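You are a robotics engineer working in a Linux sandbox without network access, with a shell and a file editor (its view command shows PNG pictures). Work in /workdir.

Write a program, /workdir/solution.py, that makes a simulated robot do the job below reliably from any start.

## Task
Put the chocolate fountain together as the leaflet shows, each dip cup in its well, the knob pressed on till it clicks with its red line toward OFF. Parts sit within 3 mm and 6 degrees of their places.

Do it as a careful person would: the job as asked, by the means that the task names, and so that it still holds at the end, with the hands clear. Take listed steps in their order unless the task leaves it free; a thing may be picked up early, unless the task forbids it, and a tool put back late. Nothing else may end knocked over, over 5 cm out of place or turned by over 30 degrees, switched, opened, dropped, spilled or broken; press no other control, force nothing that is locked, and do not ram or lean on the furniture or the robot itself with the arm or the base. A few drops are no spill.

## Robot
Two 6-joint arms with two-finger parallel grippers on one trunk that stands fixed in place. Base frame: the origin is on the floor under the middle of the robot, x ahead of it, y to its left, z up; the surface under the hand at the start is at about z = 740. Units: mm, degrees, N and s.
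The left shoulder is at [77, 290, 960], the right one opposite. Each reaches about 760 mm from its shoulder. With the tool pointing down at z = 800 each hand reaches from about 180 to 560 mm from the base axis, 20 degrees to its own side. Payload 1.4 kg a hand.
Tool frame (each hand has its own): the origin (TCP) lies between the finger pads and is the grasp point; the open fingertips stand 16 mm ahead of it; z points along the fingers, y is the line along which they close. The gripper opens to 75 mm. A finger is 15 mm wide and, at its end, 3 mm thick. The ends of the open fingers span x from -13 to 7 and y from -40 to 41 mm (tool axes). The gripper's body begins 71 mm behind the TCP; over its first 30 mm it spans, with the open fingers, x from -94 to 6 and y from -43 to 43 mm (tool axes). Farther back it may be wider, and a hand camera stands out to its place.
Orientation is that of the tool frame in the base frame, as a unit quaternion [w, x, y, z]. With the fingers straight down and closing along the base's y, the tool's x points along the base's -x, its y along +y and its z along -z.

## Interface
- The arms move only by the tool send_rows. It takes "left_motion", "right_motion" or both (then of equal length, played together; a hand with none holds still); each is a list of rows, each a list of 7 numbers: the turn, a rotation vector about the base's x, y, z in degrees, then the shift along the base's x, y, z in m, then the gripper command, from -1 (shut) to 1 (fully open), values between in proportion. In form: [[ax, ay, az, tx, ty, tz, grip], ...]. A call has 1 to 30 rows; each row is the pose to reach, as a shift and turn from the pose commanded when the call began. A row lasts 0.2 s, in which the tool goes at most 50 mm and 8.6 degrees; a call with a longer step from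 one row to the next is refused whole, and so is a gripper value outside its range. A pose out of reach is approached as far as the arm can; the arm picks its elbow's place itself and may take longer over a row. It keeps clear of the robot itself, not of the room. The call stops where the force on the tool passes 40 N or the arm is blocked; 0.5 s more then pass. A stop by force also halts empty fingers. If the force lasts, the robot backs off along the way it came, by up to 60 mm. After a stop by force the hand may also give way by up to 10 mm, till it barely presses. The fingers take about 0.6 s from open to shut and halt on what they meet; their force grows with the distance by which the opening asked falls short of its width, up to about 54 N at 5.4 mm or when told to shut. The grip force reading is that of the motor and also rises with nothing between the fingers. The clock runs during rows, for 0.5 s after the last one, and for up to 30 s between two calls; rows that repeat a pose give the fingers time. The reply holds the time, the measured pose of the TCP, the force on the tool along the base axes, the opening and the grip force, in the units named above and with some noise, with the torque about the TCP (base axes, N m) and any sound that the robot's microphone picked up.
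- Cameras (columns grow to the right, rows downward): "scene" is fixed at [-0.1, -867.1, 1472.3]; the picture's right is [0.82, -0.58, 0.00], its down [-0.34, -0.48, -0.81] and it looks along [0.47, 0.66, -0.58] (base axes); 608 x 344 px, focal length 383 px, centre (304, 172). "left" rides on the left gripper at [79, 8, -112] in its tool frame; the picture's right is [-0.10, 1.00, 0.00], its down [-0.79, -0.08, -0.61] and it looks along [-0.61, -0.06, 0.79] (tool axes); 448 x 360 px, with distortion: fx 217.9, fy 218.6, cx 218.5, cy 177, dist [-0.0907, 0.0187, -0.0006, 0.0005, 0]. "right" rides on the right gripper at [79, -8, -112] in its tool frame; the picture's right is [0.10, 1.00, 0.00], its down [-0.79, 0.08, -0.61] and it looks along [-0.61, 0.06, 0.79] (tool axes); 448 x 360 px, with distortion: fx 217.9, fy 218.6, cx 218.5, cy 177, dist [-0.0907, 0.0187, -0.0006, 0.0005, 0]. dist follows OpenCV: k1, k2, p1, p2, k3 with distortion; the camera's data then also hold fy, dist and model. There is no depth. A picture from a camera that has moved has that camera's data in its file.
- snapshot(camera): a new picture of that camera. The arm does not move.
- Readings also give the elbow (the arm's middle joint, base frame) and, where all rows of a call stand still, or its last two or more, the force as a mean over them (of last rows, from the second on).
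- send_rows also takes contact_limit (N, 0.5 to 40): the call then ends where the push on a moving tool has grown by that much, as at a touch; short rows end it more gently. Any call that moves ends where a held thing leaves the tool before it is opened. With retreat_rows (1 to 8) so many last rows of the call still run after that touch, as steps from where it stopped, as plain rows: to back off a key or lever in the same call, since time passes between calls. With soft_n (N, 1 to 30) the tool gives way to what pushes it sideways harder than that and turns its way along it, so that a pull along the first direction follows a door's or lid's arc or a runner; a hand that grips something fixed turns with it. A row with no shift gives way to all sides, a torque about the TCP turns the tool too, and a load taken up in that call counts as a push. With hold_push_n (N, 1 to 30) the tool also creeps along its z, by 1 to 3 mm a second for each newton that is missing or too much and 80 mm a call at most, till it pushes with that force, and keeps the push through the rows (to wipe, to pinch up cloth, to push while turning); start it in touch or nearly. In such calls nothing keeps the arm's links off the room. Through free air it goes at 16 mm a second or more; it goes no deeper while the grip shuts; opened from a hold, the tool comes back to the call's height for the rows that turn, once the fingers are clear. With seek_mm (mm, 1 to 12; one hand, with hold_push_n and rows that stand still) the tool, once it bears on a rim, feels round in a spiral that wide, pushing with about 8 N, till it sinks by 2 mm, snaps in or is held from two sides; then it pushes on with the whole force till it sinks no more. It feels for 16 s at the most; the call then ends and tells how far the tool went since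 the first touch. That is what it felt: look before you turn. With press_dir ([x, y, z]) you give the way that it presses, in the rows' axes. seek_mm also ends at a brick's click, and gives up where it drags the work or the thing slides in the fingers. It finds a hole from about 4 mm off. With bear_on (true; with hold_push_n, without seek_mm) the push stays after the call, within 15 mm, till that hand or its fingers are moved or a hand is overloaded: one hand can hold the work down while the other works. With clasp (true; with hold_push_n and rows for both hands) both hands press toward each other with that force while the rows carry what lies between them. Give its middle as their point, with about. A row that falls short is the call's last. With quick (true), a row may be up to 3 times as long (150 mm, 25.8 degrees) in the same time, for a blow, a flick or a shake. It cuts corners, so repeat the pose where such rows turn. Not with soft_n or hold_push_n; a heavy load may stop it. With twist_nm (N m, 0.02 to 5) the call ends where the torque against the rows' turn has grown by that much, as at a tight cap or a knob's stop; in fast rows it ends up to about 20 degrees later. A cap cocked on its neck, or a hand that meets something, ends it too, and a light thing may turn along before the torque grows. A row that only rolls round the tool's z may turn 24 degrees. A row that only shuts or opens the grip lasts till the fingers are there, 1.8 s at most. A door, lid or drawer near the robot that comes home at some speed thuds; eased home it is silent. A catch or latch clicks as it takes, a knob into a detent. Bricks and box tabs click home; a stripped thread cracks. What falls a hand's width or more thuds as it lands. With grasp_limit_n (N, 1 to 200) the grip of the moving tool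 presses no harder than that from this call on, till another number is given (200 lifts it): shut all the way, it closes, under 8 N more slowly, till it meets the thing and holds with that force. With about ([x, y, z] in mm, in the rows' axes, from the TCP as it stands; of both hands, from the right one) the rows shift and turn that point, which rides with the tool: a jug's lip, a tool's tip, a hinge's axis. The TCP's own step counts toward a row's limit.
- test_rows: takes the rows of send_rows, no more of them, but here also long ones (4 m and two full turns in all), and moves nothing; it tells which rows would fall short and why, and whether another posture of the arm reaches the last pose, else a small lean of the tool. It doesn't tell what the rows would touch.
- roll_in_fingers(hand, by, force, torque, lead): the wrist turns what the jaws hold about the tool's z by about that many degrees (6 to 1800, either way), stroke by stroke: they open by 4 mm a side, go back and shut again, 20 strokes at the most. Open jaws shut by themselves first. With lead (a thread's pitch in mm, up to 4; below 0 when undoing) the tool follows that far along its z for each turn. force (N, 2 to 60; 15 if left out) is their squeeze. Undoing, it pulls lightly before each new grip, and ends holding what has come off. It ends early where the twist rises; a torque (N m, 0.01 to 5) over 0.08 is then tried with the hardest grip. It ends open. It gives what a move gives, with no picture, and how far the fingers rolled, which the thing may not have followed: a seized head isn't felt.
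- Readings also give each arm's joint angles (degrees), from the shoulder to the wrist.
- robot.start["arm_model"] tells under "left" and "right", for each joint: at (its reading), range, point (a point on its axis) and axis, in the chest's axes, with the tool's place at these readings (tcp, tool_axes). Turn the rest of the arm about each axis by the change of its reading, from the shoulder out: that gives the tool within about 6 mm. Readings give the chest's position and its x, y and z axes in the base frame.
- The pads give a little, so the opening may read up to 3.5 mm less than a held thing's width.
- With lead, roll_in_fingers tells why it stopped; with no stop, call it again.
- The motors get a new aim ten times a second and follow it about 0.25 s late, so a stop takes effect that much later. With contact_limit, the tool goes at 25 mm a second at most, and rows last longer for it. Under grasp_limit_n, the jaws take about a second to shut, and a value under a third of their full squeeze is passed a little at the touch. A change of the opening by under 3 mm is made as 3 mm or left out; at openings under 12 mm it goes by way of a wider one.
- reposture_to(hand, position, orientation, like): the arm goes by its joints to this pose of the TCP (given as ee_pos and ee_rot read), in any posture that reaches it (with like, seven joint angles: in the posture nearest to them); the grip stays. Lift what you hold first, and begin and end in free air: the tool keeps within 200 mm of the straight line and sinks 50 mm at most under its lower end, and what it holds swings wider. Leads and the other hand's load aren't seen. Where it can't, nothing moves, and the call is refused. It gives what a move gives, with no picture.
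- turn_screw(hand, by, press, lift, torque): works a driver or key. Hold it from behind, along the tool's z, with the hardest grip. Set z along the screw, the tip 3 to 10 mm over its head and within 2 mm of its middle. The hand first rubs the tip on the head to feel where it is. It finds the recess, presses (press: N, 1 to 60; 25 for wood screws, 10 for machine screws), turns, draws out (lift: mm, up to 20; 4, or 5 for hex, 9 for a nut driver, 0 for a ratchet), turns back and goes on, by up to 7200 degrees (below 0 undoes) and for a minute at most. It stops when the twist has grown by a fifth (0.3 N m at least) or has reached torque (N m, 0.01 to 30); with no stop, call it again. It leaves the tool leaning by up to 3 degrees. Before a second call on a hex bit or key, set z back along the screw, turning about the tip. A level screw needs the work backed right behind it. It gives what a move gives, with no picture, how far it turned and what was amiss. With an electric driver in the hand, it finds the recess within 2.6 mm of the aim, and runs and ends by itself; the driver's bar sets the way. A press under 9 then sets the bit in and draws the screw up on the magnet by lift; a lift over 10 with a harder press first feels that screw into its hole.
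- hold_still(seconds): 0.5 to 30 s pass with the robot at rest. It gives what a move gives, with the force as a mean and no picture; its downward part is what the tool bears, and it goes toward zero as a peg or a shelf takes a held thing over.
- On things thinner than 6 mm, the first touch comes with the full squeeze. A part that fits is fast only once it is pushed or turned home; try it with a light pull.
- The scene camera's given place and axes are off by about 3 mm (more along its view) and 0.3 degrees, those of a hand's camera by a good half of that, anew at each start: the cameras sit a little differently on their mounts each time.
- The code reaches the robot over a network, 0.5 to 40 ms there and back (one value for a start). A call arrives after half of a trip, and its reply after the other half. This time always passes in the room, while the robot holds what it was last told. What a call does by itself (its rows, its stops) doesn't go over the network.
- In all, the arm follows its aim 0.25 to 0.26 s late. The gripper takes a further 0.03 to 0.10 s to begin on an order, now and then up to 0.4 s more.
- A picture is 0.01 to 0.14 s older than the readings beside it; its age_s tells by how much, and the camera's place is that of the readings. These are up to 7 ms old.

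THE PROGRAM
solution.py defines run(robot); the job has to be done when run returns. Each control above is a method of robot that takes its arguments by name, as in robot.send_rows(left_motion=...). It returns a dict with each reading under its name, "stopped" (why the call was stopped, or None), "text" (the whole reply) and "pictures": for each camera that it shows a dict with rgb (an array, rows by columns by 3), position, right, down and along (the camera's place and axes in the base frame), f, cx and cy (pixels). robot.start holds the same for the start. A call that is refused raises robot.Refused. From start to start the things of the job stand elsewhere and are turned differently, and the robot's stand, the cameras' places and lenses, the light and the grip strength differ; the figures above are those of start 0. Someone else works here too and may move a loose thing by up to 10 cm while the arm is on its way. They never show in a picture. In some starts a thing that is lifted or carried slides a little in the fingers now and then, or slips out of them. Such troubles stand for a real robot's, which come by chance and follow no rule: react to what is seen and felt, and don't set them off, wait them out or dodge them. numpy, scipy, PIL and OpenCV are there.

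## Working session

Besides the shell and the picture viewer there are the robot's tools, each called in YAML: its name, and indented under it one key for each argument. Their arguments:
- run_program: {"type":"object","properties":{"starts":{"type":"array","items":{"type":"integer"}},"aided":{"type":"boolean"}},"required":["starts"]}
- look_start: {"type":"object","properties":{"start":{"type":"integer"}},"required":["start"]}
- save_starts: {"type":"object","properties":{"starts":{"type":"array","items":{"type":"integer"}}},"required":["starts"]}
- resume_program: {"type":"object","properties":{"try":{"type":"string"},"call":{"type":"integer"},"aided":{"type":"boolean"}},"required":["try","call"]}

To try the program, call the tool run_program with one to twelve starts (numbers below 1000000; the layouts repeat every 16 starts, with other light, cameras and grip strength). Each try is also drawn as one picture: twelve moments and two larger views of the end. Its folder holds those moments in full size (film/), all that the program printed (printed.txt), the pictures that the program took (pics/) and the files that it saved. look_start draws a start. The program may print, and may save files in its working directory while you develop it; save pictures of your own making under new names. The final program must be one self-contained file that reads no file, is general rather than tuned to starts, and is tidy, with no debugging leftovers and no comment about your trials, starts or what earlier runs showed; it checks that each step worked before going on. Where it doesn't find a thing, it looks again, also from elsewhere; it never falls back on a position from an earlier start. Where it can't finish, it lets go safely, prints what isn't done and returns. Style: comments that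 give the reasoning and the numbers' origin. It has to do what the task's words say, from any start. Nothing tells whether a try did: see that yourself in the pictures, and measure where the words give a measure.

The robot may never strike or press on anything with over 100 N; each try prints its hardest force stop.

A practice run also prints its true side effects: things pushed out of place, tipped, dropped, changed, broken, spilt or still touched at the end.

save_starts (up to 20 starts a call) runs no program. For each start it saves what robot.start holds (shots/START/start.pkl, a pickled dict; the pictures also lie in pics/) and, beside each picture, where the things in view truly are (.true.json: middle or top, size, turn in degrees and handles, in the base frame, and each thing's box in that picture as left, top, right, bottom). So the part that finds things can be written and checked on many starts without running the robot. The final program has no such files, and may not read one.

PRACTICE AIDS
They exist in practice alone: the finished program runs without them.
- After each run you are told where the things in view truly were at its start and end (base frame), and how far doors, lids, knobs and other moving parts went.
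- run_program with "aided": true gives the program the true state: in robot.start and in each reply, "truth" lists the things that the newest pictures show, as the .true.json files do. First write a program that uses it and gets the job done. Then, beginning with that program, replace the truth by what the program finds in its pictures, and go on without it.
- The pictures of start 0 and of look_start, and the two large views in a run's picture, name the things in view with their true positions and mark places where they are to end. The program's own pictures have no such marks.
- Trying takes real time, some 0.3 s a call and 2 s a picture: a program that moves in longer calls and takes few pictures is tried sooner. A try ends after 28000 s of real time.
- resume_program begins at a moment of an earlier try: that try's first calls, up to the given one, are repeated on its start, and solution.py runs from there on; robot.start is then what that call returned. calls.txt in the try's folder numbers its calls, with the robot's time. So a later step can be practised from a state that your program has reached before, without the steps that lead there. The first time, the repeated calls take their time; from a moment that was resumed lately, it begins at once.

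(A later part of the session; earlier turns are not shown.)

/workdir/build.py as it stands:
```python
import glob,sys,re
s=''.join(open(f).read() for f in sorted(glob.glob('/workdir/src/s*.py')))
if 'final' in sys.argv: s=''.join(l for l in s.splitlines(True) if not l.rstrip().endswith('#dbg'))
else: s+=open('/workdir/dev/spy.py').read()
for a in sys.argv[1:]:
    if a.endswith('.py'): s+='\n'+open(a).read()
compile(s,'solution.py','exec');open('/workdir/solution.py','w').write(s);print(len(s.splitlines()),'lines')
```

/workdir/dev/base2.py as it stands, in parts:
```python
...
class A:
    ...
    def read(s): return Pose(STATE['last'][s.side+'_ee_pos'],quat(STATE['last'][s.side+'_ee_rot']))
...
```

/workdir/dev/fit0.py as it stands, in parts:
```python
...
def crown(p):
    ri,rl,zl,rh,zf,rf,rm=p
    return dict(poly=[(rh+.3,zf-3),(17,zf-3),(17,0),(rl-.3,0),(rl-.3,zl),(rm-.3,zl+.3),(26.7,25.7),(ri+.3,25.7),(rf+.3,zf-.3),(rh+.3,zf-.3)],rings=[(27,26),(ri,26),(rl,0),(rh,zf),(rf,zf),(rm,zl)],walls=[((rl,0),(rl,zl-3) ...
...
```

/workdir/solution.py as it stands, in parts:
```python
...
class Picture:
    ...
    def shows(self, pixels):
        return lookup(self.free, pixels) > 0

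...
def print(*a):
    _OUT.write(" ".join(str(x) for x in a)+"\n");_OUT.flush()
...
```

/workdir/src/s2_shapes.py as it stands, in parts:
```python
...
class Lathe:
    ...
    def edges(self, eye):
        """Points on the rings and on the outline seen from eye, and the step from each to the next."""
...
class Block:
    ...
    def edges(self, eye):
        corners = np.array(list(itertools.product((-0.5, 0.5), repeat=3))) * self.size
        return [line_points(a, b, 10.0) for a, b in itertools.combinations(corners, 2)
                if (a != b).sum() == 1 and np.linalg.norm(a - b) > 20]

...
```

```bash
cd /workdir && cat src/s8_job.py
```

```text
# --------------------------------------------------------------------- job

TOWER = ("basin", "long sleeve", "large tier", "short sleeve", "medium tier", "short sleeve", "small tier")
STEPS = ("knob", *WELLS, *TOWER, "auger", "crown")  # the leaflet's order
# Looking poses of the left hand (the right one mirrors them): distance and heading from the
# arm's foot, height and tilt. Together they cover all of the table that is in reach.
SURVEY = ((270, -50, 1020, 5), (270, -5, 1020, 5), (270, 40, 1020, 5),
          (440, 30, 1050, 25), (440, -5, 1050, 25), (440, -40, 1050, 25))
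VIEW_CHANGES = ((0, 0, 0, 0), (40, 15, -20, 10), (-20, -10, 30, 5))
REST = (280, 35, 1040, 15)
# By about so much (mm, degrees) an arm errs anew in a posture far from those seen, and the light base is nudged.
ARM_JUMPS = np.diag([3.0, 3.0, 3.0, 1.0, 1.0, 1.0])
BASE_JUMPS = np.diag([4.0, 4.0, 0.0, 0.0, 0.0, 1.5])[[0, 1, 5]]
NARROW = 6.0  # nearly shut fingers hide the least of the picture

# Which hand carries a part, its tilt and headings (degrees); where to if not to the seat, and how tipped.
Move = collections.namedtuple("Move", "side tilt take_heading leave_heading stop_over tip", defaults=[0.0])


def spiral(count, stretch):
    """Offsets that start at nothing and evenly fill ever more of an ellipse, each far from the one before."""
    return np.array([stretch @ about_z(137.5 * step)[:2, 0] * np.sqrt(step / count) for step in range(count)])


class Job:
    def __init__(self, robot):
        self.arms = Arms(robot, ("base", "holder", "leaflet") + STEPS)
        self.world = self.arms.world
        self.parts = self.world.things[3:]
        self.base = self.world["base"]
        self.table = None  # for each cell of the area, how surely it is bare table
        self.move = None   # the one last planned
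        self.astray = False  # whether the base fitted badly when it was last in view
        self.excused = None  # the part for which that has been looked into
        self.too_far = None  # the part that a full grasp has fallen short of
        self.view_changes = itertools.cycle(VIEW_CHANGES)

    # ---- looking

    def polar_pose(self, side, radius, heading, height, tilt):
        heading = heading if side == "left" else -heading
        place = self.arms.chains[side].foot * [1, 1, 0] + about_z(heading) @ [radius, 0, height]
        return Pose(place, tool_axes(heading, tilt))

    def held(self, side):
        return next((thing for thing in self.world.known() if thing.carrier == side), None)

    def way(self, side, goal):
        load = self.held(side)
        balls = hand_balls(round(max(self.arms.gap(side), self.arms.opening[side])))
        if load:
            balls = np.vstack([balls, load_balls(load.kind, self.world.hand(side).inverse() @ self.world.pose(load))])
        legs = Planner(self.world, [load], opposite(side)).route(side, goal, balls)
        if legs is None:
            raise Unable("no way is clear")
        return legs

    def travel(self, side, goal):
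        self.arms.follow({side: self.way(side, goal)})

    def rest(self, side):
        pose = self.polar_pose(side, *REST)
        if np.linalg.norm(self.world.hand(side).p - pose.p) > 25:
            self.travel(side, pose)

    def look_around(self):
        """Pictures of the whole table, from those looking poses that are clear; each time from somewhat elsewhere."""
        pictures, planner, change = [], Planner(self.world), next(self.view_changes)
        self.arms.opening = dict.fromkeys(SIDES, NARROW)
        # The hands sweep the same way, so that they never both reach for the middle.
        for views in zip(SURVEY, SURVEY[2::-1] + SURVEY[:2:-1]):
            poses = {side: self.polar_pose(side, *np.add(view, change)) for side, view in zip(SIDES, views)}
            poses = {side: pose if planner.pose_cost(side, [pose], hand_balls(NARROW)) < 40
                     else self.polar_pose(side, *REST) for side, pose in poses.items()}
            self.arms.follow({side: self.way(side, pose) for side, pose in poses.items()}, stride=45.0)
            pictures += [self.arms.picture(side) for side in SIDES]
        self.arms.follow({side: self.way(side, self.polar_pose(side, *REST)) for side in SIDES}, stride=45.0)
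        return pictures

    def survey(self):
        """Find all things. Without the base nothing can be done, and the others that stand tall must be kept clear of."""
        pictures = []
        for _ in VIEW_CHANGES:
            pictures += self.look_around()
            for side in SIDES:
                own = [picture for picture in pictures if picture.side == side]
                self.arms.table_hue[side] = table_hue(self.world, own)
                for picture in own:
                    picture.label(self.arms.table_hue[side])
            find_all(self.world, pictures)
            self.arms.note(self.arms.reply)
            if all(thing.anchor for thing in self.world.things[:3]):
                break
        if self.base.anchor is None:
            raise Unable("the fountain's base is nowhere to be seen")
        self.take_stock(pictures)
        edge, holder = counter_edge(self.arms.robot.start["pictures"]["scene"]), self.world["holder"]
        self.world.counter = max(edge, holder.anchor.p[0] if holder.anchor else 0.0) - 5  # the auger stands in the open
        print("counter", self.world.counter)  #dbg

    def take_stock(self, pictures):
        """What follows from the things just found."""
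        auger, holder, knob = (self.world[name] for name in ("auger", "holder", "knob"))
        if auger.anchor is None and holder.anchor:
            self.world.put(auger, Pose(IN_HOLDER), [1.5, 1.5, 0, 1, 1, 0], holder)
        for picture in pictures if knob.anchor and knob.carrier is None else ():
            self.read_mark(picture, knob)
        self.table = colour_map(self.world, pictures, "table", 0)

    def look_again(self):
        """Look over the table anew, for what has been moved or dropped."""
        world = self.world
        print("  MISSING", [thing.name for thing in self.parts if thing.anchor is None])  #dbg
        for side in SIDES:
            self.rest(side)
        pictures = self.look_around()
        fit = match_each(world, pictures)
        for thing in world.things[:3]:
            if thing.anchor is None or fit.length(thing) > 50 and fit.share(thing) < 0.35 or thing is self.base and self.astray:
                print("  MOVED", thing.name, fit.share(thing))  #dbg
                find_square_thing(world, pictures, thing)
                match_each(world, pictures, [thing] if thing.anchor else [], rough=True)
        for part in self.parts:
            if part.anchor and part.name != "auger" and fit.length(part) > 25 and fit.share(part) < 0.25:
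                print("  MOVED", part.name, fit.share(part), fit.length(part))  #dbg
                if part.carrier is None:
                    part.anchor = None
        find_round_parts(world, pictures, [part for part in self.parts if part.anchor is None and part.name != "auger"])
        match_each(world, pictures)
        self.astray = False
        self.take_stock(pictures)
        self.arms.note(self.arms.reply)

    def seek(self, part):
        """Look over the table from one set of places after the other, till the part shows. Returns whether it did."""
        for _ in VIEW_CHANGES:
            self.look_again()
            if part.anchor:
                return True
        return False

    def look(self, sides, part, pictures=None):
        """Refine everything from a picture of each of these hands, and notice loose parts that are gone."""
        world = self.world
        pictures = pictures or [self.arms.picture(side) for side in sides]
        suspects = [*((side, ARM_JUMPS) for side in sides), (self.base, BASE_JUMPS)]
        if part.carrier in SIDES:  # it may have slid or swung since the last look
            world.loosen(part.slot, 0.5 * world.grip_doubt(part))
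            suspects.append((part, 4 * world.grip_doubt(part)))
        fit = world.track(pictures, suspects)
        debug(self, pictures, fit, part)  #dbg
        if fit.length(self.base) > 50:
            self.astray = fit.share(self.base) < 0.3
        # A standing part fits by 0.4 or more. Of others than the one in work, bare table must show as well.
        misfit = fit.length(part) > 30 and fit.share(part) < 0.3
        if misfit and part.carrier is world["holder"]:
            part.anchor = part.carrier = None
        for picture in pictures:
            for other in self.parts:
                if other.anchor and other.carrier is None and (other is part and misfit or fit.length(other)
                                                               and fit.share(other) < 0.4 and vacant(world, picture, other)):
                    print("  VACANT", other.name, fit.share(other))  #dbg
                    find_round_parts(world, [picture], [other])
            if part.name == "knob" and part.anchor:
                self.read_mark(picture, part)

    def check_base(self, part):
        if self.astray and self.excused is not part:
            self.excused = part
            raise Astray("the base is not where it was seen")

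    def look_at_loose(self, side, part):
        """Look at a part on the table, which may have been pushed a little since it was seen."""
        picture, expected = self.arms.picture(side), self.world.pose(part).p
        if part.name != "auger":
            places = AREA.reshape(-1, 3)
            found = sightings(self.world, picture, part.kind, places[np.linalg.norm(places - expected, axis=1) < 35])
            print("  sightings", [(place - expected, round(score, 2)) for place, score in found])  #dbg
            if found and np.linalg.norm(found[0][0] - expected) > 5:
                self.world.put(part, Pose(found[0][0], self.world.pose(part).R), 3 * ON_TABLE)
            self.world.loosen(part.slot, ON_TABLE)
        self.look([side], part, [picture])

    def read_mark(self, picture, knob):
        """Refine the direction of the knob's red line, in the knob's frame, if the picture shows its top."""
        reading = red_line(picture, self.world.camera(picture), self.world.pose(knob))
        if reading:
            angle, doubt = reading[0], reading[1] * (2.5 if knob.carrier in SIDES else 1.0)  # the fingers shade it
            print("  mark %.1f +- %.1f" % reading, "to base %.1f" % wrap(bearing(self.world.pose(knob).R @ about_z(angle)[:, 0]) - bearing(self.world.pose(self.base).R[:, 1])))  #dbg
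            if knob.mark is not None and abs(wrap(angle - knob.mark[0])) < 3 * np.hypot(doubt, knob.mark[1]):
                share = knob.mark[1]**2 / (knob.mark[1]**2 + doubt**2)
                angle, doubt = knob.mark[0] + share * wrap(angle - knob.mark[0]), doubt * np.sqrt(share)
            knob.mark = angle, doubt

    # ---- seats

    def seat(self, part):
        """The part's place in the base's frame."""
        if part.name == "knob":
            return np.array([SHAFT_X, 0.0, 26.5])
        if part.name in WELLS:
            return np.array([*WELLS[part.name], 12.0])
        if part.name == "auger":
            return np.array([HOUSING_X, 0.0, HOUSING_TOP - SPIGOT])
        below = [other for other in self.parts[:self.parts.index(part)] if other.name in TOWER]
        return np.array([HOUSING_X, 0.0, HOUSING_TOP - SPIGOT + sum(other.kind.height - SPIGOT for other in below)])

    def depth(self, part):
        """How far the part goes down from its first touch to its seat."""
        return {"knob": 11.0, "auger": 210.0, "crown": 22.0}.get(part.name, 14.0 if part.name in WELLS else SPIGOT)

    def lift(self, part):
        """How far the part has to go straight up to be clear of where it stands."""
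        return 70.0 if part.name == "auger" else 25.0

    def needed_turn(self, part):
        """Degrees by which the part has to be turned; None if it is the same all round."""
        if part.name != "knob" or part.mark is None:
            return None
        line = self.world.pose(part).R @ about_z(part.mark[0])[:, 0]
        return bearing(self.world.pose(self.base).R[:, 1]) - bearing(line)  # OFF lies along the base's y

    # ---- choosing

    def plan(self, part):
        """The next move with a loose part, or None. One that has been pushed out of a full grasp's reach may still be nipped."""
        plain = KINDS[part.name]
        nips = [] if part.name == "auger" else [plain.nipped(share) for share in (-0.14, 0.0, 0.12)]
        for kind in nips if part is self.too_far and nips else [plain, *nips]:
            part.kind = kind
            move = self.best_move(part)
            if move:
                return move
        return None

    def best_move(self, part):
        """How to bring the part to its seat, or first to a place on the table from where that goes better; or None."""
        kind, auger = part.kind, part.name == "auger"
        planner = Planner(self.world, [part, self.world["holder"]] if auger else [part])
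        here = Site(kind, self.world.pose(part).p, taking_gap(kind), self.lift(part))
        seat = Site(kind, self.world.pose(self.base).to_world(self.seat(part)), leaving_gap(kind), self.depth(part) + 15)
        take, leave = planner.grasp_costs(here), planner.grasp_costs(seat)
        needed = self.needed_turn(part)
        steps = np.arange(len(HEADINGS))
        allowed = np.zeros(len(steps)) if needed is None else HOPELESS * (steps != round(needed / 10) % len(steps))

        def offer(site, costs, totals, further):
            step = (pair_costs(take, costs) + totals).argmin()
            side, angles = best_pair(take, costs, step)
            if needed is not None and site is seat:
                angles[2] = angles[1] + needed
            cost, *angles = planner.polish((here, site), side, angles, rigid=needed is not None)
            if site is seat and not auger:  # from a hand that lies so flat, a held part's distance is seen badly
                cost += 8 * max(0.0, angles[0] - 57)
            return cost + totals[step] + further, Move(side, *angles, None if site is seat else site.place)

        for _ in range(3):
            if take.min() >= HOPELESS:
                break
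            offers, detour = [offer(seat, leave, allowed, 0.0)], 20.0
            print("  direct", round(offers[0][0], 1), "take", take.min((1, 2)), "leave", leave.min((1, 2)))  #dbg
            if offers[0][0] > min(BARRED, take.min() + leave.min() + detour) and not auger:
                for place in self.free_places(part, here.place, seat.place):
                    site = here._replace(place=place)
                    over = planner.grasp_costs(site)
                    second = pair_costs(over, leave)
                    offers.append(offer(site, over, [(second + np.roll(allowed, -step)).min() for step in steps], detour))
            cost, move = min(offers, key=lambda offer: offer[0])
            print("  plan", round(cost, 1), move.side, np.array(move[1:4]), move.stop_over)  #dbg
< truncated lines 272-464 >
...ove.side, self.depth(knob)
        touch = Pose(world.pose(self.base).to_world(self.seat(knob)) + depth * UP)
        grip, point = touch.inverse() @ self.over_seat(knob, move, depth), world.hand(side).to_local(world.pose(knob).p)
        outward = about_z(bearing(touch.p - arms.chains[side].foot))
        poses = [touch.twisted([*outward @ [step / 14 - 0.7, 5.5 * (abs(step % 16 - 8) / 4 - 1), 0], 0, 0, 5 * np.sin(step * np.pi / 3)]) @ grip
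                 for step in range(129)]
        arms.line(side, poses[0].shifted(4 * UP))
        arms.press(side, world.joints_for(side, poses[0]), point, 2.5)
        for first in range(0, 128, 8):
            print("  stroke", self.off_seat(knob) @ outward, arms.reply[side + "_force"])  #dbg
            if self.off_seat(knob)[2] < depth - 4:
                break
            arms.rub(side, poses[first:first + 9], point, 2.5)
        return self.off_seat(knob)[2] < depth - 4

    def lower(self, part, move, eyes):
        """Take a part that has entered its seat all the way down. Returns whether it got there.

        It is eased toward the middle, by 2.5 mm at most, so that the play of the tower's joints doesn't add up.
        As it lands the soft wrist gives, which pushes it 1.4 mm ahead; the aim is back by that much.
        """
        off, ahead = self.off_seat(part)[:2], about_z(move.leave_heading)[:2, 0]
        aside = off * (1 - min(1.3, 2.5 / max(np.linalg.norm(off), 0.1))) - 1.4 * ahead
        self.arms.line(move.side, self.over_seat(part, move, -2, aside), 5.0, free=False)
        self.look(eyes, part)
        print("  down", self.off_seat(part), self.arms.reply[move.side + "_force"])  #dbg
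        return self.off_seat(part)[2] < 4.5

    def sink_auger(self, auger, move, eyes):
        """Lower the auger through the tower, in steps so short that it bears lightly on what it meets.

        Its foot may catch on the ledge at each joint. It is then lifted off that and tried a little aside.
        """
        arms, side, asides = self.arms, move.side, iter(spiral(24, 4.0 * np.eye(2)))
        aside = next(asides)
        for step in itertools.count():
            height = max(self.off_seat(auger)[2] - 13, -4)
            arms.line(side, self.over_seat(auger, move, height, aside), 8.0, free=False)
            reached = self.off_seat(auger)[2]
            print("  sink", round(height, 1), aside, self.off_seat(auger), round(self.world.pose(auger).lean(), 1), arms.reply[side + "_force"])  #dbg
            if reached < 3.5:
                return
            if reached > height + 7:
                aside = next(asides, None)
                if aside is None:
                    arms.line(side, self.over_seat(auger, move, self.depth(auger) + 15), 8.0)
                    raise Unable("it catches in the tower")
                arms.line(side, self.over_seat(auger, move, reached + 5, aside))
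            if step % 2:
                self.look(eyes, auger)

    def press_knob(self, knob, move):
        """Press ever harder till it clicks. Such fits take up to 25 N; some of the push is lost to the joints' friction."""
        arms, world, side = self.arms, self.world, move.side
        q, point = world.q[side], world.hand(side).to_local(world.pose(knob).p)
        for force in (8, 14, 20, 26, 32):
            if not arms.clicked:
                arms.press(side, q, point, force)
                print("  press", force, self.off_seat(knob), arms.reply[side + "_force"])  #dbg
        arms.press(side, world.q[side], point, 0.0)
        self.look([side], knob)
        if not arms.clicked:
            raise Unable("it did not click")

    def let_go(self, part, side):
        """Open, draw back, and return a picture of the part."""
        self.arms.fingers(side, leaving_gap(part.kind))
        self.draw_back(side)
        return self.arms.picture(side)

    def draw_back(self, side):
        """Take the open fingers off a part: back and up, as far as that is in reach."""
        hand = self.world.hand(side)
        goals = hover_pose(hand), hand.shifted(-60 * hand.R[:, 2]), hand.shifted(-35 * hand.R[:, 2])
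        self.arms.line(side, max(goals, key=lambda goal: min(self.arms.chains[side].margin(self.world.joints_for(side, goal)), 0)))

    def seems_seated(self, part, pictures, seated):
        """Let the part's estimate go free, and see whether it stays in the seat. If not, it counts as loose again."""
        world = self.world
        world.put(part, seated, np.zeros(6), self.base)
        world.match(pictures, [thing for thing in world.known() if thing is not part])
        share = world.refit(pictures, part, [seated], [2, 2, 2, 3, 3, 0])
        if share < 0.6:
            share = world.refit(pictures, part, [seated.shifted(lift * UP) for lift in (0, 4, 8, 12)], [3, 3, 2, 8, 8, 0])
        print("  check", round(share, 2), self.off_seat(part), round(world.local(part).lean(), 1))  #dbg
        if share < 0.3:
            part.anchor = part.carrier = None
        elif np.linalg.norm(self.off_seat(part)) > 4 or world.local(part).lean() > 6:
            world.put(part, world.pose(part), [1.5, 1.5, 1.5, 3, 3, 0])
        else:
            world.put(part, seated, [0.6, 0.6, 0.4, 0.4, 0.4, 0], self.base)
        return part.carrier is self.base

    def check_seat(self, part, side, picture):
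        """Taking a part off again is risky, so what one picture finds amiss has to show to the other hand too."""
        seated = part.anchor
        if not self.seems_seated(part, [picture], seated):
            self.world.put(part, seated, [2, 2, 2, 3, 3, 0], self.base)
            self.watch(opposite(side), part, self.world.camera(picture).R[:, 2])
            if not self.seems_seated(part, [self.arms.picture(side) for side in SIDES], seated):
                raise Unable("it did not stay in its seat")

    def adjust(self, part, move, shift=(0.0, 0.0, 0.0), angle=0.0):
        """Take hold of a seated part again, and shift or turn it in its seat."""
        arms, side = self.arms, move.side

        def grasp(share):
            return grasp_pose(part.kind, self.world.pose(part).p, move.leave_heading + share * angle, move.tilt)

        self.rest(opposite(side))
        arms.opening[side] = leaving_gap(part.kind)
        self.travel(side, hover_pose(grasp(-0.5)))
        for _ in range(2):
            self.look([side], part)
            arms.settle(side, grasp(-0.5), part.kind.grip_point, 1.5)
        arms.fingers(side, 0.0)
        try:
            arms.line(side, grasp(0.5).shifted(shift), free=False)
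        finally:
            part.mark = None
            self.look([side], part, [self.let_go(part, side)])

    def true_up(self, knob, move):
        """Pressing and letting go turn the knob a little. Read its line anew, and correct what is over half the 6 degrees allowed."""
        for _ in range(3):
            for side in (move.side, opposite(move.side)):
                if knob.mark is None or knob.mark[1] > 1.5:
                    self.watch(side, knob, from_above=True)
                    self.look([side], knob)
            needed = wrap(self.needed_turn(knob) or 0.0)
            print("  true", round(needed, 1), knob.mark)  #dbg
            if abs(needed) < 3:
                break
            self.adjust(knob, move, angle=needed)

    def plumb(self, crown, move):
        """The play of the tower's joints adds up. Look at all of it from two sides, and draw its top back if that is 2 mm off."""
        world = self.world
        for _ in range(3):
            sight = np.ones(3)  # the two lines of sight are to cross squarely
            for side in SIDES:
                sight = self.watch(side, world["large tier"], sight, spots=FAR_SPOTS)
                if sight is None:
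                    return
            for joints, part in enumerate(self.parts[self.parts.index(world["basin"]):]):
                world.loosen(part.slot, 0.5 * joints * ON_TABLE)
            self.look(SIDES, crown)
            off = self.off_seat(crown) * [1, 1, 0]
            print("  plumb", [self.off_seat(part)[:2] for part in self.parts[5:]])  #dbg
            if np.linalg.norm(off) < 2.0:
                break
            self.adjust(crown, move, shift=-off)

    def put_on(self, part, move):
        world, side, self.arms.clicked = self.world, move.side, False
        self.check_room(part, self.over_seat(part, move, 0))
        self.travel(side, self.over_seat(part, move, self.depth(part) + 15))
        eyes, sight = [side], world.hand(side).R[:, 2] - world.hand(side).R[:, 0]
        self.look(eyes, part)
        self.check_base(part)
        # The aim goes round in a spiral, in case the estimate is off. That is drawn out
        # along the camera's line of sight, where the estimate is worst.
        tries = spiral(20, about_z(bearing(sight))[:2, :2] * [5.0, 2.2]).reshape(-1, 2, 2)
        for count, asides in enumerate(tries[:3] if part.name == "knob" else tries):
            # The other hand helps to look at the auger's far-off foot, and wherever a try has failed.
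            for _ in range(2 * (count == 0) if part.name == "auger" else count == 1):
                sight = self.watch(opposite(side), part, sight, [world.joints_for(side, self.over_seat(part, move, height))
                                                                 for height in np.linspace(0, self.depth(part) + 15, 4)])
                if sight is None:
                    break
                eyes = SIDES
                world.loosen(part.slot, 2 * world.grip_doubt(part))
                self.look(eyes, part)
            self.check_room(part, self.over_seat(part, move, 0))
            self.line_up(part, move, eyes)
            entered = self.slide_on(part, move) if part.name == "knob" else self.feel_in(part, move, asides)
            if entered and (part.name == "auger" or self.lower(part, move, eyes) or self.arms.clicked):
                break
        else:
            raise Unable("it would not go into its seat")
        if part.name == "knob":
            self.press_knob(part, move)
        if part.name == "auger":
            self.sink_auger(part, move, eyes)
        world.put(part, Pose(self.seat(part), about_z(bearing((world.pose(self.base).inverse() @ world.pose(part)).R[:, 0]))),
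                  np.zeros(6), self.base)
        picture, part.mark = self.let_go(part, side), None
        if part.name != "auger":  # too little of it shows now; both hands have watched it go down
            self.check_seat(part, side, picture)
        self.look([side], part, [picture])
        if part.name == "knob":
            self.true_up(part, move)
        if part.name == "crown":
            self.plumb(part, move)

    def set_down(self, part, move):
        arms, world, side = self.arms, self.world, move.side

        def over_place(height):
            return self.hand_for(part, side, move.stop_over + height * UP, move.leave_heading, move.tip)

        self.check_room(part, over_place(0))
        self.travel(side, over_place(self.lift(part)))
        self.look([side], part)
        self.check_room(part, over_place(0))
        for height in (self.lift(part) - 12, -2):
            arms.line(side, over_place(height), 5.0, free=False)
        pose = world.pose(part)
        if part.name == "auger":
            world.put(part, Pose(IN_HOLDER), [1.5, 1.5, 0, 1, 1, 0], world["holder"])
        else:
            world.put(part, Pose([*pose.p[:2], TABLE_Z], about_z(bearing(pose.R[:, 0]))), 1.5 * ON_TABLE)
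        self.look([side], part, [self.let_go(part, side)])

    def beware(self):
        """After a stop: if an arm is at the counter's height and near it, take the counter to begin there."""
        for side in SIDES:
            x, _, z, radius = Planner(self.world).arm_balls(side, self.world.q[side], hand_balls(50)).T
            reach = (x + radius)[np.abs(z - COUNTER_Z - 20) < radius + 40].max(initial=0.0)
            if reach > self.world.counter - 80:
                self.world.counter = min(self.world.counter, reach + 15)

    def fit(self, part, may_wait=False):
        """Bring the part to its seat. After two failures it starts afresh: it puts the part down and looks again."""
        failures, reason = 0, "it did not get to its seat"
        for _ in range(12):
            print(part.name, self.arms.reply["clock"])  #dbg
            try:
                if part.carrier in SIDES:
                    self.move = self.replan(part, self.move, put_down=failures >= 2)
                else:
                    if part.anchor is None or failures >= 2:
                        failures = 0
                        if not self.seek(part):
                            reason = "it is nowhere to be seen standing"
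                            break
                    self.move = self.plan(part)
                    if self.move is None and may_wait:
                        return
                    if self.move is None:
                        raise Unable("no grasp is in reach and clear of other things")
                    self.rest(opposite(self.move.side))
                    self.take(part, self.move)
                (self.put_on if self.move.stop_over is None else self.set_down)(part, self.move)
            except Unable as trouble:
                failures, reason = failures + 1 + isinstance(trouble, Astray), trouble
                print("  UNABLE", trouble)  #dbg
                if part.carrier in SIDES and not self.gripping(part, part.carrier):
                    dropped(self, part)  #dbg
                    part.anchor = part.carrier = None
                elif isinstance(trouble, Stopped):
                    self.beware()
            if part.carrier is self.base:
                return
        raise Unable(f"the {part.name}: {reason}")

    def assemble(self):
        """The cups are one step of the leaflet. One that can't be got at waits for the others, which may be in its way."""
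        for part in self.parts[:1 + len(WELLS)]:
            checkpoint(self, part)  #dbg
            self.fit(part, may_wait=part.name in WELLS)
        for part in self.parts:
            if part.carrier is not self.base:
                checkpoint(self, part)  #dbg
                self.fit(part)

    def stand_clear(self):
        """Put down what is still held, and take both hands away."""
        for side in SIDES:
            try:
                part = self.held(side)
                if part:
                    self.set_down(part, self.replan(part, self.move, put_down=True))
                self.rest(side)
            except Unable as trouble:
                print(f"The {side} hand could not be taken clear: {trouble}.")


def run(robot):
    job = Job(robot)
    try:
        job.survey()
        job.assemble()
    except Unable as trouble:
        print(f"Stopped at {trouble}. Not in place:", ", ".join(part.name for part in job.parts if part.carrier is not job.base))
    job.stand_clear()
```

```bash
cd /workdir && sed -n 270,466p src/s8_job.py; cat dev/spy.py | head -80; grep -n "def nipped" -A14 src/s2_shapes.py
```

```text
            cost, move = min(offers, key=lambda offer: offer[0])
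            print("  plan", round(cost, 1), move.side, np.array(move[1:4]), move.stop_over)  #dbg
            if cost < BARRED:
                return move
            # A narrow way in may lie between the steps of tilt and heading: search near the next best heading.
            take[SIDES.index(move.side), :, np.abs(wrap(HEADINGS - move.take_heading)) < 25] = HOPELESS
        return None

    def replan(self, part, move, put_down):
        """The same for a part that is in the hand already, as it now lies between the fingers."""
        side, world, auger = part.carrier, self.world, part.name == "auger"
        planner, gap = Planner(world, [part, world["holder"]] if auger else [part]), leaving_gap(part.kind)
        seat = Site(part.kind, world.pose(self.base).to_world(self.seat(part)), gap, self.depth(part) + 15)
        moves = [move._replace(leave_heading=heading, stop_over=None) for heading in range(0, 360, 5)]
        offers = [] if put_down else [(planner.site_cost(seat, side, self.over_seat(part, move, 0)), move) for move in moves]
        places = [world.pose(world["holder"]).to_world(IN_HOLDER)] if auger else self.free_places(part, seat.place, seat.place)
        # A part that has slid or swung far may have to be let go from a few mm up, or tipped; it rights itself.
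        for drop, tip in itertools.product((0, 6, 15), (0,) if auger else (0, 15, -15, 30, -30)):
            if any(cost < (BARRED if drop or tip else BARRED / 4) for cost, _ in offers):
                break
            for place, move in itertools.product(places, moves[::2]):
                place = place + (drop + part.kind.radius * np.sin(np.radians(abs(tip)))) * UP
                pose = self.hand_for(part, side, place, move.leave_heading, tip)
                offers.append((planner.site_cost(Site(part.kind, place, gap, self.lift(part)), side, pose) + 100,
                               move._replace(stop_over=place, tip=tip)))
        cost, move = min(offers, default=(HOPELESS, None), key=lambda offer: offer[0])
        print("  replan", round(cost, 1), move)  #dbg
        if cost > BARRED:
            raise Unable("it can't be put anywhere as it is held")
        return move

    def free_places(self, part, here, seat):
        """A few places of bare table, well apart, that make for a short way."""
        bare = cv2.distanceTransform((self.table > 0.5).astype(np.uint8), cv2.DIST_L2, 5) * CELL
        places = AREA[::5, ::5][bare[::5, ::5] > part.kind.radius + 12]
        room = np.min([solid.distance(pose.to_local(places + 5 * UP)) for solid, pose in self.world.solids([part])], axis=0)
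        reaches = np.array([np.linalg.norm((places - chain.foot)[:, :2], axis=1) for chain in self.arms.chains.values()])
        costs = (np.linalg.norm(places - here, axis=1) + np.linalg.norm(places - seat, axis=1)) / 10
        costs += np.maximum(0, 60 - room + part.kind.radius) + np.maximum(0, reaches.min(0) - 420) / 3
        costs += np.maximum(0, reaches.max(0) - 520) / 8
        costs[room < part.kind.radius + 15] = np.inf
        if self.astray:  # it may be anywhere within 100 mm
            costs += 10 * np.maximum(0.0, 280 + part.kind.radius - np.linalg.norm(places - self.world.pose(self.base).p, axis=1))
        chosen = []
        while len(chosen) < 8 and costs.min(initial=np.inf) < np.inf:
            chosen.append(places[costs.argmin()])
            costs[np.linalg.norm(places - chosen[-1], axis=1) < 55] = np.inf
        return chosen

    # ---- handling

    def gripping(self, part, side):
        """Whether the jaws stand at the part's width."""
        return -part.kind.give < self.arms.gap(side) - part.kind.width < 3.0

    def take(self, part, move):
        arms, world, side = self.arms, self.world, move.side

        def grasp():
            middle = world.pose(part).to_world(part.kind.grip_height * UP)
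            return grasp_pose(part.kind, middle - part.kind.grip_height * UP, move.take_heading, move.tilt)

        def gone():
            return part.anchor is None or np.linalg.norm(grasp().p - planned.p) > 12

        def check():
            self.look_at_loose(side, part)
            self.check_base(part)
            if gone():
                raise Unable("it is not where it was seen")

        planned, needed = grasp(), self.needed_turn(part)
        if part.name == "knob" and move.tilt > 15:  # its line reads best from straight above
            self.watch(side, part, from_above=True)
            check()
        arms.opening[side] = taking_gap(part.kind)
        self.travel(side, hover_pose(planned))
        check()
        planned = grasp()
        if part.name == "knob" and (needed is None or part.mark is None or abs(wrap(self.needed_turn(part) - needed)) > 8):
            raise Unable("its red line was not seen, or not rightly")
        for _ in range(3):
            arms.settle(side, grasp(), part.kind.grip_point, 2.0)
            self.look([side], part)
            if gone():
                self.draw_back(side)
                raise Unable("it has gone from between the fingers")
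            miss = np.linalg.norm(world.hand(side).p - grasp().p)
            if miss < 5.0:
                break
        nipping = part.kind is not KINDS[part.name]
        if not nipping and world.hand(side).to_local(grasp().p)[2] > 7.0:
            self.too_far = part  # the fingers end short of its axis, and would squeeze it away
            self.draw_back(side)
            raise Unable("the hand does not get far enough")
        if 2.0 < miss < 5.0:
            arms.settle(side, grasp(), part.kind.grip_point, 1.5)
        arms.fingers(side, 0.0, grasp_limit_n=10 if nipping or part.name in WELLS else 200)  # a cup cracks at 25 N
        print("  gap", arms.gap(side), arms.reply[side + "_gripper_force"])  #dbg
        if not self.gripping(part, side):
            arms.fingers(side, taking_gap(part.kind))
            self.draw_back(side)
            part.anchor = None
            raise Unable("the fingers did not close on it")
        local, self.too_far = world.hand(side).inverse() @ world.pose(part), None
        print("  local", local.to_world(part.kind.grip_height * UP) - part.kind.grip_point, local.R[:, 2])  #dbg
        local.p[1] -= local.to_world(part.kind.grip_height * UP)[1]  # the jaws centre it
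        world.put(part, local, np.zeros(6), side)
        world.loosen(part.slot, 1.5 * world.grip_doubt(part))
        part.mark = part.mark and (part.mark[0], np.hypot(part.mark[1], 1.0))  # the jaws may have turned it a little
        arms.line(side, world.hand(side).shifted(self.lift(part) * UP))
        self.look([side], part)

    def hand_for(self, part, side, place, heading, tip=0.0):
        """The hand's pose that has the held part at the place: upright, or so tipped about the jaws' line."""
        hand = self.world.hand(side)
        local = hand.inverse() @ self.world.pose(part)
        up = hand.R @ local.R[:, 2]
        axes = turn(unit(np.cross(up, UP)) * np.degrees(np.arccos(np.clip(up[2], -1, 1)))) @ hand.R
        axes = about_z(heading + 90 - bearing(axes[:, 1])) @ axes @ turn([0.0, tip, 0.0])
        return Pose(place - axes @ local.p, axes)

    def watch(self, side, part, unlike=UP, postures=(), from_above=False, spots=VIEW_SPOTS):
        """Bring a free hand to where it sees the part's foot: aslant or from above, and along another line than `unlike`.

        One camera tells a part's distance only by its size. The hand keeps clear of these
        postures of the other arm. Returns the new line of sight, or None.
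        """
        world, target = self.world, self.world.pose(part).p
        self.arms.opening[side] = NARROW
        planner = Planner(world, (), opposite(side), postures)
        offers = []
        for cost, pose in planner.viewpoints(side, target, hand_balls(NARROW), spots):
            eye = (pose @ world.mounts[side]).p
            sight = unit(target - eye)
            if not world.hidden(target[None] - 30 * sight, eye, world.solids([part]))[0]:
                cost += 100 * (1 + sight[2]) if from_above else 20 * abs(sight[2] + 0.6)
                offers.append((cost + 20 * (unit(sight[:2]) @ unit(unlike[:2]))**2, pose, sight))
        for cost, pose, sight in sorted(offers, key=lambda offer: offer[0])[:10]:
            try:
                print("  watch", round(cost), pose.p, sight, unlike)  #dbg
                self.travel(side, pose)
                return sight
            except Unable:
                continue
        return None

    def off_seat(self, part):
        """How far the part's foot is from its seat."""
        return self.world.pose(part).p - self.world.pose(self.base).to_world(self.seat(part))

    def over_seat(self, part, move, height, aside=(0.0, 0.0)):
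        """The hand's pose that has the held part so high over its seat."""
        needed, world = self.needed_turn(part), self.world
        heading = move.leave_heading if needed is None else bearing(world.hand(move.side).R[:, 1]) - 90 + needed
        return self.hand_for(part, move.side, world.pose(self.base).to_world(self.seat(part)) + [*aside, height], heading)

    def check_room(self, part, pose):
        """A part that has swung in the fingers is set upright by tilting the hand, which may then not fit in."""
        if Planner(self.world, [part]).pose_cost(part.carrier, [pose], hand_balls(leaving_gap(part.kind))) > 4 * BARRED:
            raise Unable("there is no room for the hand as it holds it")

    def line_up(self, part, move, eyes):
        """Hold the part just over its first touch."""
        height = self.depth(part) + 4
        for _ in range(3):
            self.arms.line(move.side, self.over_seat(part, move, height))
            self.look(eyes, part)
            self.check_room(part, self.over_seat(part, move, 0))
            if np.linalg.norm(self.off_seat(part) - height * UP) < 2.5:
                break

    def feel_in(self, part, move, asides):
        """Dip the held part at each of these offsets from its seat, till it goes in. Returns whether it did.

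        The arm is so soft that a part which lands on a rim bears on it with a few newtons
        only. The readings tell that, as the hand stays high.
        """
        arms, side, depth = self.arms, move.side, self.depth(part)
        for aside in asides:
            arms.line(side, self.over_seat(part, move, depth + 3, aside))
            a = self.off_seat(part)  #dbg
            arms.line(side, self.over_seat(part, move, depth - 8, aside), 5.0, free=False)
            print("  dip", aside, a, self.off_seat(part), arms.reply[side + "_force"])  #dbg
            if self.off_seat(part)[2] < depth - 3:
                return True
        return False

    def slide_on(self, knob, move):
        """Rest the knob on the shaft's end and slide it to and fro, ever farther out, till it drops on. Returns whether it did.

        Its bore has less play than the hand can be placed to. A little twisting keeps it from sticking.
        It trails the aim by some 3 mm, so these strokes take it from 3 mm short of the shaft to 5 mm beyond.
        """
        arms, world, side, depth = self.arms, self.world, move.side, self.depth(knob)
        touch = Pose(world.pose(self.base).to_world(self.seat(knob)) + depth * UP)
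        grip, point = touch.inverse() @ self.over_seat(knob, move, depth), world.hand(side).to_local(world.pose(knob).p)


# ---- dev only
import pickle,builtins,traceback,os
np.set_printoptions(precision=1,suppress=True,linewidth=220)
_OUT=open("out.txt","w");_LOG=[];_HOOK=[None]
def print(*a):
    _OUT.write(" ".join(str(x) for x in a)+"\n");_OUT.flush()
_TN={'fountain base':'base','fountain basin':'basin','long tower sleeve':'long sleeve','short tower sleeve':'short sleeve','large fountain tier':'large tier','medium fountain tier':'medium tier','small fountain tier':'small tier','fountain auger':'auger','fountain crown':'crown','control knob':'knob','fountain leaflet':'leaflet','auger holder':'holder',**{c+' dip cup':c+' cup' for c in('pink','teal','yellow','purple')}}
_TRUTH={}
def extras(r): return {k:v for k,v in r.items() if not k.startswith(('left_','right_','left joints','right joints','chest','clock','pictures','text','truth','stopped','arm_model','stops so far'))}
def _strip(r):
    r=dict(r)
    if r.get('pictures'): r['pictures']={k:{a:b for a,b in v.items() if a!='rgb'} for k,v in r['pictures'].items()}
    return r
class Spy:
    def __init__(s,robot): s._r=robot;s.start=robot.start;s.Refused=robot.Refused;_LOG.append(('start',{},_strip(robot.start)))
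    def __getattr__(s,n):
        def f(**k):
            r=getattr(s._r,n)(**k);_LOG.append((n,k,_strip(r)))
            if n=='snapshot':
                _TRUTH['now']=r.get('truth') or []
                for t in _TRUTH['now']:
                    if t['name']=='fountain base':_TRUTH['base']=t
            e={a:b for a,b in extras(r).items() if 'mean' not in a}
            if e and n!='snapshot':print('  [%d]'%(len(_LOG)-1),e)
            return r
        return f
def debug(job,pictures,fit,thing):
    picture=pictures[-1];w=job.world;s='  #%d %s'%(len(_LOG)-1,' '.join('%s%.2f'%(p.side[0],fit.share(p.side)) for p in pictures))
    s+=' base %.2f rest %s'%(fit.share(job.base),w.state[w.rest[picture.side]][:3])
    low=[(t.name,round(float(fit.share(t)),2)) for t in w.known() if fit.length(t)>15 and fit.share(t)<.35 and t is not thing and t.name not in('auger','holder')]
    if thing is not None and thing.anchor is not None:
        B=w.pose(job.base);P=B.inverse()@w.pose(thing);c=P.to_world(UP*thing.kind.height/2)
        s+=' | %s %.2f/%.0f nudge %s seat %s lean %.1f'%(thing.name[:6],fit.share(thing),fit.length(thing),w.state[thing.slot][:5],P.p-job.seat(thing),P.lean())
        tb=_TRUTH.get('base');T=[t for t in _TRUTH.get('now',[]) if _TN.get(t['name'])==thing.name]
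        if tb and T:
            TB=Pose(tb['centre'][:2]+[740],about_z(tb['yaw']+90));t=min(T,key=lambda t:np.linalg.norm(TB.to_local(t['centre'])-c))
            s+=' | err %s tilt %s'%(c-TB.to_local(t['centre']),t['tilt'])
            if thing.name=='knob':s+=' yaw %.0f'%wrap(t['yaw']-tb['yaw'])+(' est %.1f'%-wrap(job.needed_turn(thing)) if thing.mark else '')
    print(s,low or '')
_EV=[];_DEPTH=[0]
def _wrap(name):
    g=getattr(World,name)
    def enc(a):
        if isinstance(a,Thing):return ('T',int(a.slot[0]))
        if isinstance(a,Picture):return ('P',a.call,a.side,a.q,a.gap)
        if isinstance(a,Pose):return ('F',a.p.copy(),a.R.copy())
        if isinstance(a,list):return [enc(x) for x in a]
        if isinstance(a,tuple):return ('U',[enc(x) for x in a])
        return a
    def f(self,*a,**k):
        if not _DEPTH[0]:_EV.append(('q',len(_LOG)-1,dict(self.q),{}));_EV.append((name,len(_LOG)-1,[enc(x) for x in a],{i:enc(x) for i,x in k.items()}))
        _DEPTH[0]+=1
        try:return g(self,*a,**k)
        finally:_DEPTH[0]-=1
    setattr(World,name,f)
for _n in('put','loosen','match','refit','track'):_wrap(_n)
_pi=Picture.__init__
def _init(s,data,side,q,gap,mount):_pi(s,data,side,q,gap,mount);s.call=len(_LOG)-1;s.gap=gap
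Picture.__init__=_init
_fa=find_all
def find_all(w,pics):
    _DEPTH[0]+=1;_fa(w,pics);_DEPTH[0]-=1
    for t in w.known():_EV.append(('put',len(_LOG)-1,[('T',int(t.slot[0])),('F',t.anchor.p,t.anchor.R),np.zeros(6)],{}))
    _EV.append(('state',len(_LOG)-1,[w.state.copy(),w.spread.copy(),dict(w.q),dict(w.looked)],{}))
class Quit(Exception):pass
def dropped(job,part):
    p=job.world.pose(part);r=job.arms.robot.snapshot(camera='scene')
    print('  DROPPED from',p.p,[(t['centre'],t['tilt']) for t in r.get('truth') or [] if _TN.get(t['name'])==part.name])
def checkpoint(job,part):
    w,a=job.world,job.arms;F=lambda p:p and (p.p,p.R)
    pickle.dump(dict(call=len(_LOG)-1,state=w.state,spread=w.spread,q=w.q,looked=w.looked,counter=w.counter,things=[(F(t.anchor),w.things.index(t.carrier) if isinstance(t.carrier,Thing) else t.carrier,t.mark) for t in w.things],
      aim={s:F(p) for s,p in a.aim.items()},mounts={s:F(p) for s,p in w.mounts.items()},opening=a.opening,lag=a.lag,hue=a.table_hue,table=job.table,truth=_TRUTH,chest=a.robot.start['chest position']),open('ck%d.pkl'%job.parts.index(part),'wb'))
    print('@',job.parts.index(part),'call',len(_LOG)-1)
def restore(robot,path):
    d=pickle.load(open(path,'rb'));robot.start=dict(robot.start);robot.start['chest position']=d['chest']
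    robot.start['pictures']={s:dict(position=[0,0,0],right=[1,0,0],down=[0,1,0],along=[0,0,1]) for s in SIDES}
    job=Job(robot);w,a=job.world,job.arms;w.state,w.spread,w.q=d['state'],d['spread'],d['q'];w.looked=d.get('looked',dict(w.q));F=lambda p:p and Pose(*p)
    for t,(an,c,m) in zip(w.things,d['things']):t.anchor,t.carrier,t.mark=F(an),w.things[c] if isinstance(c,int) else c,m
122:    def nipped(self, share):
123-        """The same, held at its top by the fingers' very ends, this share of its width short of its axis.
124-
125-        That reaches some 25 mm farther: the hand can lie flatter before its camera meets the table.
126-        """
127-        kind = Kind(self.colour, self.solids, self.width, self.height - 5 - share * self.width / 2, (0, 25, 70))
128-        kind.grip_point, kind.give = np.array([2.0, 0.0, 16 + share * self.width]), 0.4 * self.width
129-        return kind
130-
131-
132-# The sizes (mm) were measured in close pictures from the hand cameras.
133-SPIGOT = 8.0                          # each part of the tower sinks this far over the one below
134-PLATE = (170.0, 320.0, 26.0)          # base frame of the fountain: x points away from the knob
135-HOUSING_X, HOUSING_TOP = 18.0, 74.0
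136-SHAFT_X = -66.2
```

```bash
cd /workdir && head -5 src/s1_kin.py && python3 - <<'EOF'
import re
f='/workdir/src/s1_kin.py'
s=open(f).read()
if not s.startswith('"""'):
    doc='''"""Put the chocolate fountain together as its leaflet shows.

The order is: knob, the four dip cups, basin, sleeves and tiers in turn, auger, crown.

The arms' readings are off by millimetres and degrees, more than the fits allow. So one
estimate (World) holds the poses of all things together with the errors of the arms' links
and cameras, and every picture of a hand's camera refines it, by matching the outlines of
simple solids to the picture's edges. Each part is looked at before it is grasped, once it is
lifted, over its seat and after it is let go. The last millimetres are felt for. Whatever a
check finds amiss is looked for and tried again.

Lengths are in mm, angles in degrees and forces in N.
"""
'''
    open(f,'w').write(doc+s)
f='/workdir/src/s2_shapes.py'
s=open(f).read()
s=s.replace("That reaches some 25 mm farther","That reaches some 20 mm farther")
open(f,'w').write(s)
EOF
python3 build.py final && python3 -m pyflakes solution.py 2>&1 | head; grep -n "dbg\|debug\|checkpoint" solution.py; awk 'length>130' solution.py | wc -l; awk '{ if (length>m) m=length } END {print m}' solution.py; grep -n "print(" solution.py; grep -n -i "trial\|start [0-9]\|earlier run\|practice" solution.py
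```

```text
import collections
import functools
import itertools

import cv2
2127 lines
python3.13: No module named pyflakes
5
144
2117:                print(f"The {side} hand could not be taken clear: {trouble}.")
2126:        print(f"Stopped at {trouble}. Not in place:", ", ".join(part.name for part in job.parts if part.carrier is not job.base))
```

```bash
cd /workdir && sed -n 80,200p dev/spy.py; cat sm.py 2>/dev/null | head -60 || cat dev/sm.py | head -60; ls runs | tail -8
```

```text
    for t,(an,c,m) in zip(w.things,d['things']):t.anchor,t.carrier,t.mark=F(an),w.things[c] if isinstance(c,int) else c,m
    a.aim={s:F(p) for s,p in d['aim'].items()};w.mounts.update({s:F(p) for s,p in d['mounts'].items()});a.opening,a.lag,a.table_hue,job.table=d['opening'],d['lag'],d['hue'],d['table'];_TRUTH.update(d['truth'])
    w.counter=d['counter'] if 'counter' in d else d['overhang'][0][1][0]-300
    _LOG[0][2]['mounts']=d['mounts'];_EV.clear()
    for t in w.known():_EV.append(('put',0,[('T',int(t.slot[0])),('F',t.anchor.p,t.anchor.R),np.zeros(6),('T',int(t.carrier.slot[0])) if isinstance(t.carrier,Thing) else t.carrier],{}))
    _EV.append(('state',0,[w.state.copy(),w.spread.copy(),dict(w.q),dict(w.looked)],{}))
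    return job
_run=run
def run(robot):
    try:_run(Spy(robot))
    except Exception:
        print(traceback.format_exc());builtins.print(traceback.format_exc()[-400:])
    finally:
        if not _HOOK[0]:pickle.dump(_LOG,open('calls.pkl','wb'));pickle.dump(_EV,open('events.pkl','wb'))
045_start106
046_start106
047_start37
048_start37
049_start37
050_start37
051_start37
052_start37
```

```bash
cd /workdir && python3 - <<'EOF'
import ast
src=open('solution.py').read()
tree=ast.parse(src)
# crude unused-name check
names=[n.id for n in ast.walk(tree) if isinstance(n,ast.Name) and isinstance(n.ctx,ast.Load)]+[n.attr for n in ast.walk(tree) if isinstance(n,ast.Attribute) and isinstance(n.ctx,ast.Load)]
used=set(names)
for n in ast.walk(tree):
    if isinstance(n,(ast.FunctionDef,ast.ClassDef)) and n.name not in used and not n.name.startswith('__'): print('unused def',n.name,n.lineno)
    if isinstance(n,(ast.Import,ast.ImportFrom)):
        for a in n.names:
            if (a.asname or a.name) not in used: print('unused import',a.name)
    if isinstance(n,ast.Attribute) and isinstance(n.ctx,ast.Store) and n.attr not in used: print('unused attr',n.attr,n.lineno)
for f in [n for n in ast.walk(tree) if isinstance(n,ast.FunctionDef)]:
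    st={n.id:n.lineno for n in ast.walk(f) if isinstance(n,ast.Name) and isinstance(n.ctx,ast.Store)}
    st.update({a.arg:a.lineno for a in f.args.args})
    ld={n.id for n in ast.walk(f) if isinstance(n,ast.Name) and isinstance(n.ctx,ast.Load)}
    for k,l in st.items():
        if k not in ld and k not in('_','self'): print('unused local',f.name,k,l)
for n in tree.body:
    if isinstance(n,ast.Assign):
        for t in ast.walk(n):
            if isinstance(t,ast.Name) and isinstance(t.ctx,ast.Store) and t.id not in used: print('unused const',t.id)
EOF
awk 'length>125 {print FILENAME": "FNR": "length}' solution.py; cat dev/sm.py; python3 build.py
```

```text
unused def run 2120
unused local edges eye 244
unused local edges eye 266
unused local hides rays 269
unused local settle count 1369
solution.py: 718: 127
solution.py: 733: 132
solution.py: 764: 130
solution.py: 769: 126
solution.py: 1040: 126
solution.py: 1150: 131
solution.py: 1169: 127
solution.py: 1315: 128
solution.py: 1525: 128
solution.py: 1626: 129
solution.py: 1681: 127
solution.py: 1707: 129
solution.py: 1849: 128
solution.py: 1858: 144
solution.py: 1924: 131
solution.py: 1972: 134
solution.py: 1984: 130
solution.py: 2031: 126
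solution.py: 2126: 129
from lib import *
import re,os
SEAT={'knob':[(-66,0,35)],'basin':[(18,0,95)],'long sleeve':[(18,0,138)],'large tier':[(18,0,168)],'short sleeve':[(18,0,191),(18,0,237)],'medium tier':[(18,0,214)],'small tier':[(18,0,260)],'auger':[(18,0,182.5)],'crown':[(18,0,281)],**{n:[(*p,35)] for n,p in WELLS.items()}}
def summary(d):
    txt=open(d+'/out.txt').read();out=[]
    for blk in re.split(r'^@ ',txt,flags=re.M)[1:]:
        L=blk.splitlines();name=' '.join(L[1].split()[:-1]) if len(L)>1 else '?';n=lambda k:sum(l.startswith('  '+k) for l in L);ev=[]
        if n('dip')>2:ev.append('%d dips'%n('dip'))
        if n('stroke'):ev.append('%d strokes'%n('stroke'))
        if n('down')>1:ev.append('%d downs'%n('down'))
        if n('sink')>18:ev.append('%d sinks'%n('sink'))
        un=collections.Counter(l.strip()[:60] for l in L if l.startswith(('  UNABLE','  DROPPED','  MISSING','  VACANT','STOP','  MOVED','NOT')))
        ev+=[k+(' x%d'%v if v>1 else '') for k,v in un.items()]
        ev+=[l.strip()[:70] for l in L if l.startswith('  [') and not('snap' in l and name=='knob')][:3]
        if name=='knob' and 'snap' not in blk:ev.append('NO SNAP')
        if ev:out.append('  '+name+': '+'; '.join(ev))
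    if 'Traceback' in txt:out.append('  '+' | '.join(txt.strip().splitlines()[-4:])[:300])
    L=pickle.load(open(d+'/calls.pkl','rb'));last={};B=None;first=None
    for i,c in enumerate(L):
        T=c[2].get('truth') or []
        for t in T:
            if t['name']=='fountain base':B=t;first=first or t
        for t in T:
            n=TN.get(t['name'])
            if n in SEAT and B:
                P=Pose(B['centre'][:2]+[740],about_z(B['yaw']+90));o=P.to_local(t['centre'])-np.array(SEAT[n]);k=np.linalg.norm(o,axis=1).argmin()
                last[n,k]=(o[k],t['tilt'],wrap(t['yaw']-B['yaw']),i)
    bad=['%s %s t%d'%(n[:6],o.round().astype(int),t) for (n,k),(o,t,y,i) in last.items() if np.linalg.norm(o)>2.3 or t>2]
    s='%s: %d calls %.0fs'%(os.path.basename(d),len(L),[c[2]['clock'] for c in L if 'clock' in c[2]][-1])
    if B:s+=' | knob yaw %s base moved %s %.0f | off: %s'%(last.get(('knob',0),[0,0,'?'])[2],np.subtract(B['centre'],first['centre'])[:2],B['yaw']-first['yaw'],bad)
    print('\n'.join([s]+out))
for a in sys.argv[1:]:
    for d in sorted(glob.glob('/workdir/runs/%s*'%a)):summary(d)
2258 lines
```

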